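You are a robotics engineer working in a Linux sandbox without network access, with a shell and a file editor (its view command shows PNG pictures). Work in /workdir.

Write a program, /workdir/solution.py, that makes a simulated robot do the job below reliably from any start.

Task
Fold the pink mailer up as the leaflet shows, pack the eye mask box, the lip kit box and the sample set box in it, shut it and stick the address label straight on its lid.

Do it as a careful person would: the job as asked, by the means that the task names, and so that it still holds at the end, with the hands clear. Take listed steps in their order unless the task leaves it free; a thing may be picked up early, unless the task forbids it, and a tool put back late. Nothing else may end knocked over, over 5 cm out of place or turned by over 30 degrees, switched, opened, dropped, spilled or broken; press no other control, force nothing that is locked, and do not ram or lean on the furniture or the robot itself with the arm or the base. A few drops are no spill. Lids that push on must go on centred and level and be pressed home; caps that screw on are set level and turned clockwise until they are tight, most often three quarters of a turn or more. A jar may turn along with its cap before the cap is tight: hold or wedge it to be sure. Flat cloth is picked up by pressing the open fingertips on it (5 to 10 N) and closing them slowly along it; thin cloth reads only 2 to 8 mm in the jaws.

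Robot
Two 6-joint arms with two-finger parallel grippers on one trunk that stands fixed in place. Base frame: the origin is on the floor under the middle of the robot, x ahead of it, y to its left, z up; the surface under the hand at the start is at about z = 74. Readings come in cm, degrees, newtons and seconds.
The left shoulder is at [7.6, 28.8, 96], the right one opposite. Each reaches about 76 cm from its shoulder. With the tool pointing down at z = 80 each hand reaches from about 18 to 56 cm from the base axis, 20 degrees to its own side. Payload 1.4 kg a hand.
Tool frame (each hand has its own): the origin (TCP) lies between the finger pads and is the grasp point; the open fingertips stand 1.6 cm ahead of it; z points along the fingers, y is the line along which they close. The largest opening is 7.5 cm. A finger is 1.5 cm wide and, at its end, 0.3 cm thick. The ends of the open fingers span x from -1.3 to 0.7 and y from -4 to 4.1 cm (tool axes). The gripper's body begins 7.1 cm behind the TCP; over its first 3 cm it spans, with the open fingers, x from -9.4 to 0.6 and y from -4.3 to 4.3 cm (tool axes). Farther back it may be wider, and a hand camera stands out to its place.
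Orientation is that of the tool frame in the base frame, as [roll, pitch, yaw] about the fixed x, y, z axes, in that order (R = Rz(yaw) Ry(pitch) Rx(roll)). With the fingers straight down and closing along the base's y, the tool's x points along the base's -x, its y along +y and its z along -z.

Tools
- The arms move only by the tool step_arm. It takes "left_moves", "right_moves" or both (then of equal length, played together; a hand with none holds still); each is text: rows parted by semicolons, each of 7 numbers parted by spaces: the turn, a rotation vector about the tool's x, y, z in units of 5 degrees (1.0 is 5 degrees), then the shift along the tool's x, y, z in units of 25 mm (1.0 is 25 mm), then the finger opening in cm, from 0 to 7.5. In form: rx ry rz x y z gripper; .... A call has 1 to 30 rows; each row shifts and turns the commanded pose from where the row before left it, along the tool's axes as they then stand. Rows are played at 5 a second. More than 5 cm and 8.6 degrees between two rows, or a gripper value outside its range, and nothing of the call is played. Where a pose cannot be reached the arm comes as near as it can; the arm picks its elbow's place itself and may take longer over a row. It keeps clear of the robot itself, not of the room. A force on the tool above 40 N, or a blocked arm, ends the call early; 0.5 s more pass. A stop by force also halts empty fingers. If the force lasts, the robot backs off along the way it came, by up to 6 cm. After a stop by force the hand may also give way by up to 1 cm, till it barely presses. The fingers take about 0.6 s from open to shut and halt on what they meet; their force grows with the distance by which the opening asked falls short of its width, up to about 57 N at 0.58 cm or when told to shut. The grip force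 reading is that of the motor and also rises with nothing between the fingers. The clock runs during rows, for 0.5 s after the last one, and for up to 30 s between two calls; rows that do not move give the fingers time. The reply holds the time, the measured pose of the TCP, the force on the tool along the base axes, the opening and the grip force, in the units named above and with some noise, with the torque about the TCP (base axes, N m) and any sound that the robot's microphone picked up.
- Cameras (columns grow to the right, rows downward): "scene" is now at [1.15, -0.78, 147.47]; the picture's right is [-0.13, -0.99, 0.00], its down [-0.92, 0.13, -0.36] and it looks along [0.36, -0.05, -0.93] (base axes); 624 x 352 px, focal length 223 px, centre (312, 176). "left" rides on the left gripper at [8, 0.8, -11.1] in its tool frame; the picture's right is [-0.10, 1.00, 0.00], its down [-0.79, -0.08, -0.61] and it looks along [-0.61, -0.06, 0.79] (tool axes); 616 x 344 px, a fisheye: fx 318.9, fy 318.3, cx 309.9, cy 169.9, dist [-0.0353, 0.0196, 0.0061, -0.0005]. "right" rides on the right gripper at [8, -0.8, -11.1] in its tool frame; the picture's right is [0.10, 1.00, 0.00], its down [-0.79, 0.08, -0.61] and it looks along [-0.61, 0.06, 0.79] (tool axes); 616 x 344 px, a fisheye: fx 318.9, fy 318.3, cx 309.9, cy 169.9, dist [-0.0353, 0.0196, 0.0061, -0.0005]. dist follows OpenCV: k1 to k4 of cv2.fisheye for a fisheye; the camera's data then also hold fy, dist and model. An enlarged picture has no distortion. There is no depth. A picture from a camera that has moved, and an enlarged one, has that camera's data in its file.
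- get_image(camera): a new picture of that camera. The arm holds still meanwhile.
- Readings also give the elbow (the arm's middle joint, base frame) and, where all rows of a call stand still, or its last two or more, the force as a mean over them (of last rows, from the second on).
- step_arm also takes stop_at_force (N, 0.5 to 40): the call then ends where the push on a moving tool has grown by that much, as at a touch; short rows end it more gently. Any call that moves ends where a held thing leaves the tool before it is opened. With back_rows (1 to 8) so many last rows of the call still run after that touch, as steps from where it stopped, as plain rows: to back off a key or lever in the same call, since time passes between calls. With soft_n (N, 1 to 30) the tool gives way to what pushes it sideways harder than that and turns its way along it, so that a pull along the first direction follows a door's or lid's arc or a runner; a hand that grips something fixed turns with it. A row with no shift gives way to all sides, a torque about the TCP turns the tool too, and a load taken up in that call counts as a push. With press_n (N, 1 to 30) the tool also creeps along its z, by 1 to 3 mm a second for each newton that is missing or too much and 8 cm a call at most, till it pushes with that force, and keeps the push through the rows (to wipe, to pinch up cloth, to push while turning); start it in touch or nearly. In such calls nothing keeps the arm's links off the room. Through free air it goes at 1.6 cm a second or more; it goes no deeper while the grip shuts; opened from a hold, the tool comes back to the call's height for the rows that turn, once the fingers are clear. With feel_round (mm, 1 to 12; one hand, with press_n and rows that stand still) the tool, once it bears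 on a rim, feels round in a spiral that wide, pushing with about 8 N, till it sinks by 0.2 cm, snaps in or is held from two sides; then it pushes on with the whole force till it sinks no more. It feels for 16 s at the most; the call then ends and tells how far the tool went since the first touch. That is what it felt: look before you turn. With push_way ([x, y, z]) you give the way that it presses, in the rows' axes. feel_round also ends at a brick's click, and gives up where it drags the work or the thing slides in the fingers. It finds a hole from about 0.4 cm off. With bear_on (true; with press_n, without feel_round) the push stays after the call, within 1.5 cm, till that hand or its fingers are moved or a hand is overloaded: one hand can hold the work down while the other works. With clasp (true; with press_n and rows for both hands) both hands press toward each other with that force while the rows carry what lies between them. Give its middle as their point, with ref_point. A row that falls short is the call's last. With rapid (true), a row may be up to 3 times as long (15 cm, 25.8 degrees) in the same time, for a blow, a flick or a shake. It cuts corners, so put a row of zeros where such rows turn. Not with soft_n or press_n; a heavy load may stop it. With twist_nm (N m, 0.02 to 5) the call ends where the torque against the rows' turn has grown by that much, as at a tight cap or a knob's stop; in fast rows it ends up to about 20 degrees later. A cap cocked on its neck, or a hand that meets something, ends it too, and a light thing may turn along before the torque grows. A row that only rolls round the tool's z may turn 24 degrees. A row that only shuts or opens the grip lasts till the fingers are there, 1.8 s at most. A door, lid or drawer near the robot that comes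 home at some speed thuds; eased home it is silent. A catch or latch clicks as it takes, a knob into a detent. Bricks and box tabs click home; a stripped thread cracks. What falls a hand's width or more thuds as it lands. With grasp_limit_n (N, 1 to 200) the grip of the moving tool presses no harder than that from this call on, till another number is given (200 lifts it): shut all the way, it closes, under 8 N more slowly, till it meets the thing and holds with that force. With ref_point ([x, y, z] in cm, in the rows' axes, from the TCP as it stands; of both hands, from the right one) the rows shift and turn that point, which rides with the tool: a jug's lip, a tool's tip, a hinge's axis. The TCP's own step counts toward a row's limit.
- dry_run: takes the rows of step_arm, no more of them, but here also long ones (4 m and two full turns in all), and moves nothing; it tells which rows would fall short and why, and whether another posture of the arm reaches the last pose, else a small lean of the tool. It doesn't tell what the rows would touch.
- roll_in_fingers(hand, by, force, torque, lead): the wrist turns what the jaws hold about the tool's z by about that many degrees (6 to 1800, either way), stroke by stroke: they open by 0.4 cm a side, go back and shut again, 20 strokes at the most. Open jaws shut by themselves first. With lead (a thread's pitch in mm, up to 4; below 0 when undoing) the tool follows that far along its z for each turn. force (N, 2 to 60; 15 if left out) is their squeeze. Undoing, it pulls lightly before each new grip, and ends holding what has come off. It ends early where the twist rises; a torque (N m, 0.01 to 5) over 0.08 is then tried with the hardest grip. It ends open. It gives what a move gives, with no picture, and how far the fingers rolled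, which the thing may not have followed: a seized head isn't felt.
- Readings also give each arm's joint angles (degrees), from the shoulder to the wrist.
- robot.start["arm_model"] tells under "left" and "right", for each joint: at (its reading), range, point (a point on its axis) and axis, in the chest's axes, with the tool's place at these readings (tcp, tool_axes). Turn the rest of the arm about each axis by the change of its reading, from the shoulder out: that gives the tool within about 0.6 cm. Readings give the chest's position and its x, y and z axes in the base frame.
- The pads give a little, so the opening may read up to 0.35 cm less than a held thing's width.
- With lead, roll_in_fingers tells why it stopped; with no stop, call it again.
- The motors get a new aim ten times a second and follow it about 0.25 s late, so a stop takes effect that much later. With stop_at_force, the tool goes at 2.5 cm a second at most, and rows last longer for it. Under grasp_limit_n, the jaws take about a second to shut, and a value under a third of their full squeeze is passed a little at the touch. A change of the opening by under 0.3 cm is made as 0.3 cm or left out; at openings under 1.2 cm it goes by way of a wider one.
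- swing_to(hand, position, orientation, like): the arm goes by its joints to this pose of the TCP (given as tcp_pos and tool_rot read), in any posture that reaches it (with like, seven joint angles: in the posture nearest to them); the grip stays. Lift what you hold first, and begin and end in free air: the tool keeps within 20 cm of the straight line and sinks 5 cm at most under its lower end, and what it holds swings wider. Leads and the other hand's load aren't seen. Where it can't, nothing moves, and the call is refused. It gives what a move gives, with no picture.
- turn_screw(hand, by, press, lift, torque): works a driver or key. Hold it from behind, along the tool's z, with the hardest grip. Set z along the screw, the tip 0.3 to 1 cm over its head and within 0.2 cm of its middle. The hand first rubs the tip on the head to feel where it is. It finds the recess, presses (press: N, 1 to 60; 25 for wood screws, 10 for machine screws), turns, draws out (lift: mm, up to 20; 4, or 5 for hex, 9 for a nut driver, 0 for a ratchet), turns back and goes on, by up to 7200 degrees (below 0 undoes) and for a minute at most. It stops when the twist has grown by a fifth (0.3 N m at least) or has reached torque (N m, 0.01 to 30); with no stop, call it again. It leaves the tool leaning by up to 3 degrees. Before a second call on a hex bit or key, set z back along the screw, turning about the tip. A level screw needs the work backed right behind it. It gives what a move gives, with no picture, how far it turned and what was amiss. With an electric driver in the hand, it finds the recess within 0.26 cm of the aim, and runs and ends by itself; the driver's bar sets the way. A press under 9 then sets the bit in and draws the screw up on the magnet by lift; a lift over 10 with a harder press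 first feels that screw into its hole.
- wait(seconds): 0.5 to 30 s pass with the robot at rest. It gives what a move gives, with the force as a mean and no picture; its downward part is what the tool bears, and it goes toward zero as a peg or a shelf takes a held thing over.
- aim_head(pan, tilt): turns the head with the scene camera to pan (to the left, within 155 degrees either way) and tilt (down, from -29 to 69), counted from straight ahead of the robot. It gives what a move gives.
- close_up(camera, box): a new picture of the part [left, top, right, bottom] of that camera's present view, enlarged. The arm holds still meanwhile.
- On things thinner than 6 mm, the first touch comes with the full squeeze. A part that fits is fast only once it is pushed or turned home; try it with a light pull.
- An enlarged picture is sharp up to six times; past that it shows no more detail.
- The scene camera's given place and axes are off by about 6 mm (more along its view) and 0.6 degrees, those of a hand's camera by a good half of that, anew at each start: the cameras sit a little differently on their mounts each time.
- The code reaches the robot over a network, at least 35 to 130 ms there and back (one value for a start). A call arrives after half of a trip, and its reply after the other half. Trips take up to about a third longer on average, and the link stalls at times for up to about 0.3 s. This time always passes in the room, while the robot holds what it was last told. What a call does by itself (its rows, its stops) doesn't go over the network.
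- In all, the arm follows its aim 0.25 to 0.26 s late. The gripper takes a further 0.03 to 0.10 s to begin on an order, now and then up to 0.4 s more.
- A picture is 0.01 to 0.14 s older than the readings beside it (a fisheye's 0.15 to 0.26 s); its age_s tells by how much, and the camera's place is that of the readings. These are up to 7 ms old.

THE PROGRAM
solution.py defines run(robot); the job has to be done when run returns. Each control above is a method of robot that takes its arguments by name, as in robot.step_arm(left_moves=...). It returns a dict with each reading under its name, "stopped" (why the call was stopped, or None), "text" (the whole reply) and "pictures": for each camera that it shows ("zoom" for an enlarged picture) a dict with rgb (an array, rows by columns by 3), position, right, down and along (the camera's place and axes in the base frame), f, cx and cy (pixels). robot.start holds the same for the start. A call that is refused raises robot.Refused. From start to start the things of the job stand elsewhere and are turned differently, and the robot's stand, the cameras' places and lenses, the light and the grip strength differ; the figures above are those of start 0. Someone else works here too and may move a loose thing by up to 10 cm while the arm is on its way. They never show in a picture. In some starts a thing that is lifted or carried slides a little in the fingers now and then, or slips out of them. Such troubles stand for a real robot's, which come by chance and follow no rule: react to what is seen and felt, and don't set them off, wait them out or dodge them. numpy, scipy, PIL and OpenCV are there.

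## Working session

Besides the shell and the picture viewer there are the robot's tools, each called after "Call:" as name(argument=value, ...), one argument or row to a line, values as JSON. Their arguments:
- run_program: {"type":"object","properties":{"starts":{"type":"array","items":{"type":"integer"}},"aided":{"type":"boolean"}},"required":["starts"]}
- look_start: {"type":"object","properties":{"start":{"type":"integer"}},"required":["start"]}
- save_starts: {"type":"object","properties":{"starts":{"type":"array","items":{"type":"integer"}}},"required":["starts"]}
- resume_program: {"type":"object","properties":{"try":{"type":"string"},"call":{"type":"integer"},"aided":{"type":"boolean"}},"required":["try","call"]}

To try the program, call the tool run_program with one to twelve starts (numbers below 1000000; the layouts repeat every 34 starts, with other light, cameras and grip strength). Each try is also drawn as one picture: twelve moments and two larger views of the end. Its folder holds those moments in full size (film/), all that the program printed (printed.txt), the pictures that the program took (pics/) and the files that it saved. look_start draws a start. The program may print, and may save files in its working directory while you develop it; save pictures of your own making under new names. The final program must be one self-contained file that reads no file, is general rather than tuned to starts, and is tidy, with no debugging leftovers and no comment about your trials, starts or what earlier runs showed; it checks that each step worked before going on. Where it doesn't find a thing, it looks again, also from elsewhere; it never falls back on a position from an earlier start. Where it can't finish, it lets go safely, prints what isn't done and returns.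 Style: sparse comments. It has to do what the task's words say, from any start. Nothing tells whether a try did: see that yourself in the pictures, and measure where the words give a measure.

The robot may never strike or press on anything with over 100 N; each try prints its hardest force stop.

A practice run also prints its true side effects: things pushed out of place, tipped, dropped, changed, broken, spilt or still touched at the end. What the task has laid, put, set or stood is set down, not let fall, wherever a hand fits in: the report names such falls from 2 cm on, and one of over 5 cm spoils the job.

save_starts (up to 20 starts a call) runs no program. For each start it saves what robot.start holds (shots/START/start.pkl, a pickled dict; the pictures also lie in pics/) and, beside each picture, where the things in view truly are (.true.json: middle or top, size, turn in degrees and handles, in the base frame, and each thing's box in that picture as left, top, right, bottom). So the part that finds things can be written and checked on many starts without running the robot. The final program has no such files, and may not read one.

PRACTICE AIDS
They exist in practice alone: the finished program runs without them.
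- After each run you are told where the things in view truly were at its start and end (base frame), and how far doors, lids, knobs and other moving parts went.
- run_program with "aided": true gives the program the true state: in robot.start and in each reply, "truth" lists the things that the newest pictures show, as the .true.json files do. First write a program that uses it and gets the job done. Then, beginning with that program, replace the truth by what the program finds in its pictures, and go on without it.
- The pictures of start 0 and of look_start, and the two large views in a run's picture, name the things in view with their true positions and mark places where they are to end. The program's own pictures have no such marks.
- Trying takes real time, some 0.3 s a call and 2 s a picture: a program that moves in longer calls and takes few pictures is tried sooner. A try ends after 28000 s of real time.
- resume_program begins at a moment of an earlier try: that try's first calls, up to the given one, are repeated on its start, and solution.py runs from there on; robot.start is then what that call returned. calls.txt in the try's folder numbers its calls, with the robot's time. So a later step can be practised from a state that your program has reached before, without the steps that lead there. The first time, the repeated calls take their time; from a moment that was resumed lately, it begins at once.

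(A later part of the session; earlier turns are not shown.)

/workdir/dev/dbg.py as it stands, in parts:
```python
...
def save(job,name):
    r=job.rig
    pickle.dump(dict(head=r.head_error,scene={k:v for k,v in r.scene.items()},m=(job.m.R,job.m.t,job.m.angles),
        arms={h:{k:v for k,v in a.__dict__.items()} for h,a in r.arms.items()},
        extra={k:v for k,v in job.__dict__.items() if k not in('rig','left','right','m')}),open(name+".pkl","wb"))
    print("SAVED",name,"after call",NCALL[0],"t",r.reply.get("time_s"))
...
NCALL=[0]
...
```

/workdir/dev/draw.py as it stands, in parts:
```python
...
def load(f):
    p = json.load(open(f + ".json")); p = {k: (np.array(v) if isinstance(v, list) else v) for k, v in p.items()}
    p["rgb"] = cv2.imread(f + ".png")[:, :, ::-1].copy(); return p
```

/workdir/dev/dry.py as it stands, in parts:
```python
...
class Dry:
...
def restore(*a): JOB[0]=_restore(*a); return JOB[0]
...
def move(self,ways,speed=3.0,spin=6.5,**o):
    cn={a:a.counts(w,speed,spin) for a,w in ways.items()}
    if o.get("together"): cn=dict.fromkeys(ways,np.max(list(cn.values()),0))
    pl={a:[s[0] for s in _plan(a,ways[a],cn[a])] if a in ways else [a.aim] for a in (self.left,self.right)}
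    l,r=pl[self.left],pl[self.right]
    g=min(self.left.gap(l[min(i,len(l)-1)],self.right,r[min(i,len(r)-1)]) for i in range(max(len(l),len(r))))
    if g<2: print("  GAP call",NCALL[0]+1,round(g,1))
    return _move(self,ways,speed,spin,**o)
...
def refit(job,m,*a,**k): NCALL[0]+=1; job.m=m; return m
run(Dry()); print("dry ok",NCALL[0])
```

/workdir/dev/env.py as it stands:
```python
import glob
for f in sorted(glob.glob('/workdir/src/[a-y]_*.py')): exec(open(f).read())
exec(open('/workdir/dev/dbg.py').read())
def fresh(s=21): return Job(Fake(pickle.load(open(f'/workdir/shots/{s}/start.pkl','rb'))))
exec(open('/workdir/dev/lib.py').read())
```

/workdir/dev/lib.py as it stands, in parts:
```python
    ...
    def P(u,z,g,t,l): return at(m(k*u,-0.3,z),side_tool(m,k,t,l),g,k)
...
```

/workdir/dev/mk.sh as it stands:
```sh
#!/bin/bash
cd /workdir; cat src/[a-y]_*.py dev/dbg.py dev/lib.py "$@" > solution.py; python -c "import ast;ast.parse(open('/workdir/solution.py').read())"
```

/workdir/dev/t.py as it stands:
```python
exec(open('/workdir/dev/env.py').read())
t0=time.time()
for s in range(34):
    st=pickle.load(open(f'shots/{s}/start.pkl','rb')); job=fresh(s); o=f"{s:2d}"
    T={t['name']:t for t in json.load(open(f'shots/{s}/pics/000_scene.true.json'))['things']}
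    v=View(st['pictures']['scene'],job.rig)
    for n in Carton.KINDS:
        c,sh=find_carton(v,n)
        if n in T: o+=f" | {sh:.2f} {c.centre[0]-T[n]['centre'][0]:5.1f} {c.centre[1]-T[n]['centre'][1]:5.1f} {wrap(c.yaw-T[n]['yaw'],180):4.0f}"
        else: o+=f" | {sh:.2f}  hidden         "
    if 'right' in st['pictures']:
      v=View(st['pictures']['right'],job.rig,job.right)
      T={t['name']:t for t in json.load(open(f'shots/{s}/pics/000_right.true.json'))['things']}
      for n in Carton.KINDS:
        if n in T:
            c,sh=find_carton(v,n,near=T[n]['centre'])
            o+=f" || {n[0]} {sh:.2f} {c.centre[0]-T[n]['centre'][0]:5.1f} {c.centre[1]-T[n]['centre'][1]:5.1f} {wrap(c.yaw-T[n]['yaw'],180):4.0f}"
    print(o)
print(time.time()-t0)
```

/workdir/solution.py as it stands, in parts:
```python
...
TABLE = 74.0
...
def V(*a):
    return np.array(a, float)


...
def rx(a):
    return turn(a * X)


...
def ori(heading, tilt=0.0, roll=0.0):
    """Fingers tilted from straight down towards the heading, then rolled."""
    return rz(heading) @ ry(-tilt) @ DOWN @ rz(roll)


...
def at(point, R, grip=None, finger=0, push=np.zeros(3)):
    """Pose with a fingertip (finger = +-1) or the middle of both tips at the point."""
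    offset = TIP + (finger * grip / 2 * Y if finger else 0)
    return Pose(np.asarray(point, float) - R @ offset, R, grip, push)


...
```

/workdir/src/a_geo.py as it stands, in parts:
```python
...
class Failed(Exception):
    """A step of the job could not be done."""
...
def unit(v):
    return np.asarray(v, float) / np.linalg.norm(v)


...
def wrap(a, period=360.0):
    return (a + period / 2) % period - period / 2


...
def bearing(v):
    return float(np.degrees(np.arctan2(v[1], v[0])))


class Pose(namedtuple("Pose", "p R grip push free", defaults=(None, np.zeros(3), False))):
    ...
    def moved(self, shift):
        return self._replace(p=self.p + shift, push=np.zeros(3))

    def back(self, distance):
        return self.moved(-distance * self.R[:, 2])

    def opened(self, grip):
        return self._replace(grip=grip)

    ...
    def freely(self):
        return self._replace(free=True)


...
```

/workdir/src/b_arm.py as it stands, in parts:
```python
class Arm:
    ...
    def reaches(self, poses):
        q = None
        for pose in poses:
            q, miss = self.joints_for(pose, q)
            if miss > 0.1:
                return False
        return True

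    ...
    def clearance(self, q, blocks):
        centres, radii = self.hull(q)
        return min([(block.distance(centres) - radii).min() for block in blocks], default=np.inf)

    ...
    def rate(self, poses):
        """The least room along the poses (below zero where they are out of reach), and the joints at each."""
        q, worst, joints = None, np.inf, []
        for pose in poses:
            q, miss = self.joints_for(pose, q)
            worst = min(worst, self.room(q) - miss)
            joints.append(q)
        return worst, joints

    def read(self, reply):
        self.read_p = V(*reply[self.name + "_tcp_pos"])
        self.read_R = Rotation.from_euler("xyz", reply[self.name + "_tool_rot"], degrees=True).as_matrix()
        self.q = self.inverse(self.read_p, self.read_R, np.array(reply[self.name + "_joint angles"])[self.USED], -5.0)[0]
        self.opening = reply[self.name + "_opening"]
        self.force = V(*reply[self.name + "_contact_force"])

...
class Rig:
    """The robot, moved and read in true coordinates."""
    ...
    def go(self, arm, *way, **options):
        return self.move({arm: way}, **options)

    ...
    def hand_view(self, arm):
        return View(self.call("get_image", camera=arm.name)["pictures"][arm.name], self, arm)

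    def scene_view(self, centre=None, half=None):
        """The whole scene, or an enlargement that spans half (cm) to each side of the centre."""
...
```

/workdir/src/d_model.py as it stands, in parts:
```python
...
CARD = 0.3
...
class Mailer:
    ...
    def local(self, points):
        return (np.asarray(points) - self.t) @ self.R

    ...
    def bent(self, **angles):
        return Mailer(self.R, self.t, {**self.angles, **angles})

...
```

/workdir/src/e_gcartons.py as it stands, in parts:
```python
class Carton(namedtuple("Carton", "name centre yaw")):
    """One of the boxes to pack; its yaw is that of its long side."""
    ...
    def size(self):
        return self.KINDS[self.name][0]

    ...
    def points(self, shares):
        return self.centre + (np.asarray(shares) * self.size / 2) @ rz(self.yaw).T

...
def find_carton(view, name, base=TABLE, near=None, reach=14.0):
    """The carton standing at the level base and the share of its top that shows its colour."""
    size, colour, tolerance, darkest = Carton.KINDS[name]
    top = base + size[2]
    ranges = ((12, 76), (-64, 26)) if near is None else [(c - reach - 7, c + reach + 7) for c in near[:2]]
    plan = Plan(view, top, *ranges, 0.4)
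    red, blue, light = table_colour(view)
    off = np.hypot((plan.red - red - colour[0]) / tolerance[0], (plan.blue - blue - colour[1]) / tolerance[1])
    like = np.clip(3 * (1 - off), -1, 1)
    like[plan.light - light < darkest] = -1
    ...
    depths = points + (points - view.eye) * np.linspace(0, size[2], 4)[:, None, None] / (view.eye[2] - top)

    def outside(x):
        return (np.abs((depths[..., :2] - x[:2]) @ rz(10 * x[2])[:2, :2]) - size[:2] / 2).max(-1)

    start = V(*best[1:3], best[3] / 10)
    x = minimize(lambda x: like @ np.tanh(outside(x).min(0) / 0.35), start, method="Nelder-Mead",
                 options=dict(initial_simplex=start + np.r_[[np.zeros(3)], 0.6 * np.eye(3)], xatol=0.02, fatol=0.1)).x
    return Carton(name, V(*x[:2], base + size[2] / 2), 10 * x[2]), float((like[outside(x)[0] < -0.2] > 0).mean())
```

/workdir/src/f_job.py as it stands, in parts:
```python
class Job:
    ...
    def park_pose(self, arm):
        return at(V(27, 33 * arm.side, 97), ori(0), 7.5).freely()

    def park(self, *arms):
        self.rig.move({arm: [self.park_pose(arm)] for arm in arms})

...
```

```bash
cd /workdir && python - <<'E'
s=open('src/e_gcartons.py').read()
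s=s.replace('''    return Carton(name, V(*x[:2], base + size[2] / 2), 10 * x[2]), float((like[outside(x)[0] < -0.2] > 0).mean())
''','''    inside, around = like[outside(x)[0] < -0.2] > 0, like[np.abs(outside(x).min(0) - 1) < 0.5] > 0
    share = inside.sum() / max(len(inside), 1) - around.sum() / max(len(around), 1)
    return Carton(name, V(*x[:2], base + size[2] / 2), 10 * x[2]), share
''').replace("and the share of its top that shows its colour","and how well (up to 1) it matches the picture")
open('src/e_gcartons.py','w').write(s)
E
python dev/t.py 2>&1 | cut -c1-72 | awk '{printf "%s%s",$0,(NR%2?"   ":"\n")}'
cat > dev/t2.py <<'E'
exec(open('/workdir/dev/env.py').read())
import glob
job=fresh(4); arm=job.right
for s in range(34):
    T={}
    for f in glob.glob(f'shots/{s}/pics/*.true.json'):
        for t in json.load(open(f))['things']: T[t['name']]=t
    for n in Carton.KINDS:
        c=V(*T[n]['centre'][:2],74.35); yaw=T[n]['yaw']; ok=[]
        for side in (0,8,-8):
          for flip in (0,180):
            for lean in (0,15,30,40,-15):
                R=ori(yaw+flip,lean)@rx(side); P=at(c,R)
                if arm.rate([P,P.moved(5*Z)])[0]>0.3: ok.append((flip,lean,side))
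          if ok: break
        if not ok or ok[0][2]: print(s,n,c[:2],round(np.linalg.norm(c[:2]-(6,-30))),ok[:3])
E
python dev/t2.py
```

```text
 0 | 0.92  -1.6  -0.5   -1 | 1.00  -1.9  -0.1    1 | 0.99  -1.9  -0.8       1 | 0.84  -0.1   0.0    0 | 0.98   0.0  -0.0   -1 | 0.76 -10.4 -36.9  -
 2 | 1.00  -0.2  -0.3    0 | 0.06   1.0  -0.0   26 | 0.27 -17.8 -39.0       3 | 1.00  -0.0  -0.9    0 | 0.83   0.4  -0.8    0 | 0.92   0.8  -0.8   
 4 | 0.17  -0.7  -1.1    3 | 0.99  -0.9  -1.1    1 | 1.00  -1.1  -1.1       5 | 1.00  -0.2  -1.2    0 | 0.98  -0.0  -1.2    1 | 0.87  -0.0  -1.3   
 6 | 0.99   0.3  -0.4   -0 | 1.00   0.1  -0.1    1 | 0.99   0.3  -0.2       7 | 1.00  -0.0  -0.0    0 | 0.99  -0.2   0.0    1 | 0.99  -0.2   0.1   
 8 | 1.00   0.2  -0.4   -0 | 0.98   0.1  -0.3    0 | 1.00   0.1  -0.4       9 | 1.00   0.3  -0.1   -1 | 0.99  -0.1   0.4    1 | 0.27 -10.7 -21.1  -
10 | 0.56   0.2   0.6    0 | 0.99   0.0   0.6    0 | 0.74 -10.9 -42.6      11 | 0.69   0.9  -0.1    1 | 0.95   0.8   0.0   -1 | 0.05 -16.6 -37.6  -
12 | 1.00   0.7  -0.4    0 | 0.73   0.6  -0.3    1 | 1.00   0.7  -0.5      13 | 1.00  -0.0  -1.0   -1 | 1.00   0.0  -1.0   -1 | 0.99   0.2  -1.1   
14 | 1.00   0.3   0.4   -0 | 0.98   0.4   0.2   -1 | 1.00   0.5   0.3      15 | 1.00   0.2   0.4   -0 | 1.00   0.2   0.3    1 | 0.98   0.6   0.5   
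16 | 0.95  -1.0   0.4    0 | 0.21  -3.0  -2.1    9 | 0.83  -1.2   0.1      17 | 1.00  -1.3   0.1   -1 | 0.89  -1.8  -0.0   -1 | 0.03 -11.2 -27.9   
18 | 1.00  -0.6   0.5    2 | 0.38  -0.4   0.0   -2 | 1.00  -0.4   0.1      19 | 1.00   0.9   0.5    1 | 0.98   0.9   0.8   -0 | 0.99   0.9   0.6   
20 | 1.00  -0.0   0.9   -1 | 0.99  -0.4   1.3   -0 | 1.00  -0.2   1.0      21 | 1.00   0.1  -0.7    0 | 1.00   0.2  -0.5   -1 | 0.99   0.2  -0.6   
22 | 1.00   0.3   0.6    0 | 0.97   0.2   1.0   -2 | 0.99   0.3   0.5      23 | 1.00   1.9   0.3    1 | 1.00   2.0   0.3    1 | 0.92   1.7   0.1   
24 | 1.00   1.3   1.1    1 | 1.00   1.3   1.3    0 | 0.67  -3.1 -28.0  -   25 | 1.00   0.0  -1.2   -1 | 1.00   0.4  -1.2   -1 | 1.00   0.2  -1.3   
26 | 0.99   0.1  -0.2    1 | 0.98   0.3  -0.3   -1 | 1.00   0.5  -0.6      27 | 1.00  -0.3   0.2    1 | 0.99  -0.2   0.3   -0 | 0.99  -0.6   0.5   
28 | 1.00  -0.9   1.3   -1 | 0.44  -1.2   1.3    5 | 0.99  -1.1   1.2      29 | 1.00   0.4   0.4    1 | 0.98   0.4   0.6    2 | 0.70  -1.0 -32.9  -
30 | 1.00  -0.1   0.2    1 | 0.97  -0.1   0.3    3 | 1.00  -0.1   0.2      31 | 1.00   0.1   0.5    0 | 0.21   0.1   0.1   -3 | 0.99  -0.3   0.6   
32 | 1.00  -0.9   0.3   -1 | 0.90  -0.9  -0.1   -1 | 0.99  -0.8   0.0      33 | 0.00   6.0  43.7  -86 | 0.99  -0.9   0.9    1 | 0.99  -0.6   0.6   
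7.9016032218933105   
```

```bash
cd /workdir && sed -i 's/worst = min(worst, self.room(q) - miss)/worst = min(worst, self.room(q) if miss < 0.1 else -miss)/' src/b_arm.py && python dev/t2.py
```

```text
17 lip kit box [ 61.9 -13.1] 58 []
```

```bash
cd /workdir && cat > src/g_pack.py <<'E'
def locate_carton(job, name):
    """Look for a carton with the head camera, then from closer by."""
    rig, m = job.rig, job.m
    job.park(job.right)
    spots = [(V(x, y, TABLE), 30) for x, y in ((43, -30), (45, -5))]
    for centre, half in [(V(44, -27, TABLE), 48), *spots]:
        carton, share = find_carton(rig.scene_view(centre, half), name)
        if share > 0.7:
            return carton
    for x, y in ((34, -32), (50, -30), (45, -12)):
        pose = at(V(x, y, TABLE + 28), ori(bearing((x - 6, y + 30)), 20), 7.5)
        rig.go(job.right, pose.freely(), pose)
        carton, share = find_carton(rig.hand_view(job.right), name)
        if share > 0.7:
            return carton
    raise Failed(f"the {name} was not found")


def carton_way(job, carton, goal, vias=()):
    """Poses from the grasp of a carton over the via points to its goal, or None where the arm cannot do it."""
    arm, opening = job.right, min(carton.size[1] + 2.2, 7.5)
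    blocks = job.m.blocks("lid", "tuck", "wingR", "outerR", "front")
    start, end = (c.points((0, 0, -1)) + 0.35 * Z for c in (carton, goal))
    stops = [start + 2.8 * Z, *(vias or [end + 2.8 * Z])]
    best = (0.0, None)
    for lean in (15, 25, 5, 35, -8):
        for heading in carton.yaw + V(0, 180):
            if not arm.reaches([at(start, ori(heading, lean))]):
                continue
            for change in wrap(goal.yaw - heading, 180) + V(0, 180, -180):
                way = [at(start, ori(heading, lean), opening)]
                way += [at(stops[0] + t * (stops[1] - stops[0]), ori(heading + t * change, lean), 0) for t in np.linspace(0, 1, 6)]
                way += [at(p, way[-1].R, 0) for p in (*stops[2:], end)]
                room, joints = arm.rate(way)
                room = min(room, 2.5, *[arm.clearance(q, blocks) + 1 for q in joints]) - abs(change) / 600
                best = max(best, (room, way), key=lambda option: option[0])
        if best[0] > 2:
            break
    return best[1]


def rake_carton(job, carton):
    """Pull a carton that lies too far out nearer, with the fingertips behind it."""
    arm = job.right
    out = unit(np.r_[(carton.centre - arm.points[0])[:2], 0])
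    behind = carton.points((0, 0, -1)) + (((carton.rim() - carton.centre) @ out).max() + 2.3) * out + 0.4 * Z
    pose = at(behind, ori(bearing(out), 38), 3.5)
    job.rig.go(arm, pose.moved(7 * Z).freely(), pose, pose.moved(-9 * out), pose.moved(-8 * out + 6 * Z), speed=1.5)


def move_carton(job, carton, goal, vias=()):
    """Set a carton down at its goal; False if it has to be looked for again."""
    rig, arm = job.rig, job.right
    for _ in range(3):
        way = carton_way(job, carton, goal, vias)
        if not way:
            rake_carton(job, carton)
            return False
        over = way[0].back(4.5).moved(1.5 * Z)
        rig.go(arm, over.moved(5 * Z).freely(), over, over)
        seen, share = find_carton(rig.hand_view(arm), carton.name, carton.centre[2] - carton.size[2] / 2, carton.centre)
        print("   carton", carton, seen, share)  #D
        if share < 0.6:
            return False
        moved = np.linalg.norm(seen.centre - carton.centre) > 1.5 or abs(wrap(seen.yaw - carton.yaw, 180)) > 12
        carton = seen
        if not moved:
            break
    way = carton_way(job, carton, goal, vias)
    if moved or not way:
        return False

    def held():
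        print("   held", arm.opening, carton.size[1], rig.reply["right_gripper_force"])  #D
        return abs(arm.opening - carton.size[1] + 0.1) < 0.6

    rig.go(arm, way[0].moved(3 * Z), way[0], speed=1.5)
    rig.go(arm, *[way[0].opened(0)] * 6, grasp_limit_n=12)
    for part in (way[1:-1], [way[-1].moved(0.5 * Z)]):
        if not held():
            rig.go(arm, *[arm.pose.opened(way[0].grip)] * 2, arm.pose.moved(9 * Z).opened(way[0].grip))
            return False
        rig.go(arm, *part, speed=2)
    arrived = held()
    rest, free = way[-1].moved(-0.15 * Z), carton.size[1] + 1.6
    rig.go(arm, rest, speed=0.4)
    rig.go(arm, *[rest.opened(free)] * 3, way[-2].opened(free), grasp_limit_n=200)
    return arrived


def pack(job):
    """Stack the cartons in the middle of the mailer, the largest first."""
    level = TABLE + CARD
    for name, (size, *_) in Carton.KINDS.items():
        m = job.m
        goal = Carton(name, V(*m(0, -0.2)[:2], level + size[2] / 2), m.yaw)
        vias = [m(23, -2, 3.5), m(18, -1, 9), m(0, -0.4, 9)]
        for _ in range(4):
            carton = locate_carton(job, name)
            if not move_carton(job, carton, goal, vias):
                continue
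            seen, share = find_carton(job.rig.hand_view(job.right), name, level, goal.centre, 5)
            print("   packed", m.local(seen.centre), seen.yaw, share)  #D
            job.rig.go(job.right, job.right.goal.moved(m(16, -3, 6) - m.t))
            if share > 0.5:
                break
        else:
            raise Failed(f"the {name} could not be packed")
        level += size[2]


E
sed -i 's/return at(V(27, 33 \* arm.side, 97), ori(0), 7.5).freely()/return at(V(24, 42 * arm.side, 98), ori(20 * arm.side), 7.5).freely()/' src/f_job.py
cat > dev/e.py <<'E'
def run(robot):
    job=restore(robot,"/workdir/runs/067_start4/box.pkl"); NCALL[0]=204; rig=job.rig; m=job.m
    L,Rt=job.left,job.right
    rig.move({a:[a.pose.opened(3)]*3+[a.pose.opened(3).back(9)] for a in (L,Rt)})
    job.park(L,Rt)
    m=refit(job,m.bent(outerR=90,topR=87,innerR=93),dict(front=1,back=1,lid=2,wingL=4,wingR=6,tuck=2)); save(job,"formed")
    pack(job)
    job.park(Rt)
    m=refit(job,m,dict(lid=2,wingL=4,wingR=6,tuck=2)); save(job,"packed")
E
cat >> dev/dry.py <<'E'
E
python - <<'E'
s=open('/workdir/dev/dry.py').read()
s=s.replace("run(Dry())","""_C={"eye mask box":(46,-43.1,-52),"lip kit box":(29.1,-38.5,-45),"sample set box":(51.3,-26.4,76)}
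def find_carton(view,name,base=TABLE,near=None,reach=0): return Carton(name,V(*_C[name][:2],base+0.85),_C[name][2]),1.0
Rig.hand_view=Rig.scene_view=lambda *a:NCALL.__setitem__(0,NCALL[0]+1)
_c2=Rig.call
def _c3(self,name,**a):
    r=_c2(self,name,**a)
    if self.right.grip==0: self.right.opening=4.65
    return r
Rig.call=_c3
run(Dry())""")
open('/workdir/dev/dry.py','w').write(s)
E
dev/mk.sh dev/e.py && python dev/dry.py | grep -v "carton\|held"
```

```text
  WARN call 215 right room 1.0 step 39 / 40 joint margin [123.  50.  29.   3.  80.  63.]
  HIT call 217 right lid -0.3 step 3 / 4 sphere 8
  HIT call 217 right tuck -0.1 step 3 / 4 sphere 8
  HIT call 217 right wingL -0.4 step 3 / 4 sphere 8
  HIT call 218 right lid -0.4 step 1 / 2 sphere 8
  HIT call 218 right tuck -0.1 step 1 / 2 sphere 8
  HIT call 218 right wingL -0.6 step 1 / 2 sphere 8
  WARN call 219 right room 1.0 step 5 / 6 joint margin [123.  47.  29.   3.  87.  84.]
  HIT call 219 right lid -0.4 step 1 / 6 sphere 8
  HIT call 219 right tuck -0.1 step 1 / 6 sphere 8
  HIT call 219 right wingL -0.6 step 1 / 6 sphere 8
   packed [45.57 10.06  1.13] -52 1.0
  WARN call 228 right room 1.0 step 39 / 40 joint margin [121.  50.  29.   3.  81.  63.]
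  HIT call 230 right tuck -0.1 step 3 / 4 sphere 8
  HIT call 231 right tuck -0.1 step 1 / 2 sphere 8
  WARN call 232 right room 1.0 step 5 / 6 joint margin [123.  48.  29.   3.  87.  84.]
  HIT call 232 right tuck -0.1 step 2 / 6 sphere 8
   packed [41.7  -7.02  2.73] -45 1.0
  WARN call 241 right room 1.0 step 24 / 25 joint margin [123.  50.  29.   3.  85.  57.]
  HIT call 242 right tuck -0.0 step 2 / 3 sphere 8
  HIT call 243 right tuck -0.1 step 1 / 2 sphere 8
  WARN call 244 right room 1.0 step 4 / 5 joint margin [123.  49.  29.   3.  87.  84.]
  HIT call 244 right tuck -0.1 step 2 / 5 sphere 8
   packed [28.66 14.64  4.44] 76 1.0
dry ok 248
```

```bash
cd /workdir && ls && wc -l src/*.py dev/*.py && cat dev/e.py && cat src/g_pack.py
```

```text
dev
m1.png
m2.png
pics
runs
shots
solution.py
src
start0
  106 src/a_geo.py
  293 src/b_arm.py
   75 src/c_view.py
  145 src/d_model.py
  185 src/e_fit.py
   57 src/e_gcartons.py
   44 src/f_job.py
  111 src/g_pack.py
  136 dev/base.py
   41 dev/body.py
   30 dev/clear.py
   73 dev/dbg.py
   17 dev/draw.py
   49 dev/dry.py
    9 dev/e.py
   27 dev/e034.py
   23 dev/e035.py
   26 dev/e1.py
    5 dev/env.py
  106 dev/fit.py
   22 dev/geo.py
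   22 dev/lay.py
   73 dev/lib.py
   80 dev/model.py
   11 dev/mont.py
   19 dev/t.py
   16 dev/t2.py
   24 dev/t3.py
 1825 total
def run(robot):
    job=restore(robot,"/workdir/runs/067_start4/box.pkl"); NCALL[0]=204; rig=job.rig; m=job.m
    L,Rt=job.left,job.right
    rig.move({a:[a.pose.opened(3)]*3+[a.pose.opened(3).back(9)] for a in (L,Rt)})
    job.park(L,Rt)
    m=refit(job,m.bent(outerR=90,topR=87,innerR=93),dict(front=1,back=1,lid=2,wingL=4,wingR=6,tuck=2)); save(job,"formed")
    pack(job)
    job.park(Rt)
    m=refit(job,m,dict(lid=2,wingL=4,wingR=6,tuck=2)); save(job,"packed")
def locate_carton(job, name):
    """Look for a carton with the head camera, then from closer by."""
    rig, m = job.rig, job.m
    job.park(job.right)
    spots = [(V(x, y, TABLE), 30) for x, y in ((43, -30), (45, -5))]
    for centre, half in [(V(44, -27, TABLE), 48), *spots]:
        carton, share = find_carton(rig.scene_view(centre, half), name)
        if share > 0.7:
            return carton
    for x, y in ((34, -32), (50, -30), (45, -12)):
        pose = at(V(x, y, TABLE + 28), ori(bearing((x - 6, y + 30)), 20), 7.5)
        rig.go(job.right, pose.freely(), pose)
        carton, share = find_carton(rig.hand_view(job.right), name)
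        if share > 0.7:
            return carton
    raise Failed(f"the {name} was not found")


def carton_way(job, carton, goal, vias=()):
    """Poses from the grasp of a carton over the via points to its goal, or None where the arm cannot do it."""
    arm, opening = job.right, min(carton.size[1] + 2.2, 7.5)
    blocks = job.m.blocks("lid", "tuck", "wingR", "outerR", "front")
    start, end = (c.points((0, 0, -1)) + 0.35 * Z for c in (carton, goal))
    stops = [start + 2.8 * Z, *(vias or [end + 2.8 * Z])]
    best = (0.0, None)
    for lean in (15, 25, 5, 35, -8):
        for heading in carton.yaw + V(0, 180):
            if not arm.reaches([at(start, ori(heading, lean))]):
                continue
            for change in wrap(goal.yaw - heading, 180) + V(0, 180, -180):
                way = [at(start, ori(heading, lean), opening)]
                way += [at(stops[0] + t * (stops[1] - stops[0]), ori(heading + t * change, lean), 0) for t in np.linspace(0, 1, 6)]
                way += [at(p, way[-1].R, 0) for p in (*stops[2:], end)]
                room, joints = arm.rate(way)
                room = min(room, 2.5, *[arm.clearance(q, blocks) + 1 for q in joints]) - abs(change) / 600
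                best = max(best, (room, way), key=lambda option: option[0])
        if best[0] > 2:
            break
    return best[1]


def rake_carton(job, carton):
    """Pull a carton that lies too far out nearer, with the fingertips behind it."""
    arm = job.right
    out = unit(np.r_[(carton.centre - arm.points[0])[:2], 0])
    behind = carton.points((0, 0, -1)) + (((carton.rim() - carton.centre) @ out).max() + 2.3) * out + 0.4 * Z
    pose = at(behind, ori(bearing(out), 38), 3.5)
    job.rig.go(arm, pose.moved(7 * Z).freely(), pose, pose.moved(-9 * out), pose.moved(-8 * out + 6 * Z), speed=1.5)


def move_carton(job, carton, goal, vias=()):
    """Set a carton down at its goal; False if it has to be looked for again."""
    rig, arm = job.rig, job.right
    for _ in range(3):
        way = carton_way(job, carton, goal, vias)
        if not way:
            rake_carton(job, carton)
            return False
        over = way[0].back(4.5).moved(1.5 * Z)
        rig.go(arm, over.moved(5 * Z).freely(), over, over)
        seen, share = find_carton(rig.hand_view(arm), carton.name, carton.centre[2] - carton.size[2] / 2, carton.centre)
        print("   carton", carton, seen, share)  #D
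        if share < 0.6:
            return False
        moved = np.linalg.norm(seen.centre - carton.centre) > 1.5 or abs(wrap(seen.yaw - carton.yaw, 180)) > 12
        carton = seen
        if not moved:
            break
    way = carton_way(job, carton, goal, vias)
    if moved or not way:
        return False

    def held():
        print("   held", arm.opening, carton.size[1], rig.reply["right_gripper_force"])  #D
        return abs(arm.opening - carton.size[1] + 0.1) < 0.6

    rig.go(arm, way[0].moved(3 * Z), way[0], speed=1.5)
    rig.go(arm, *[way[0].opened(0)] * 6, grasp_limit_n=12)
    for part in (way[1:-1], [way[-1].moved(0.5 * Z)]):
        if not held():
            rig.go(arm, *[arm.pose.opened(way[0].grip)] * 2, arm.pose.moved(9 * Z).opened(way[0].grip))
            return False
        rig.go(arm, *part, speed=2)
    arrived = held()
    rest, free = way[-1].moved(-0.15 * Z), carton.size[1] + 1.6
    rig.go(arm, rest, speed=0.4)
    rig.go(arm, *[rest.opened(free)] * 3, way[-2].opened(free), grasp_limit_n=200)
    return arrived


def pack(job):
    """Stack the cartons in the middle of the mailer, the largest first."""
    level = TABLE + CARD
    for name, (size, *_) in Carton.KINDS.items():
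        m = job.m
        goal = Carton(name, V(*m(0, -0.2)[:2], level + size[2] / 2), m.yaw)
        vias = [m(23, -2, 3.5), m(18, -1, 9), m(0, -0.4, 9)]
        for _ in range(4):
            carton = locate_carton(job, name)
            if not move_carton(job, carton, goal, vias):
                continue
            seen, share = find_carton(job.rig.hand_view(job.right), name, level, goal.centre, 5)
            print("   packed", m.local(seen.centre), seen.yaw, share)  #D
            job.rig.go(job.right, job.right.goal.moved(m(16, -3, 6) - m.t))
            if share > 0.5:
                break
        else:
            raise Failed(f"the {name} could not be packed")
        level += size[2]
```

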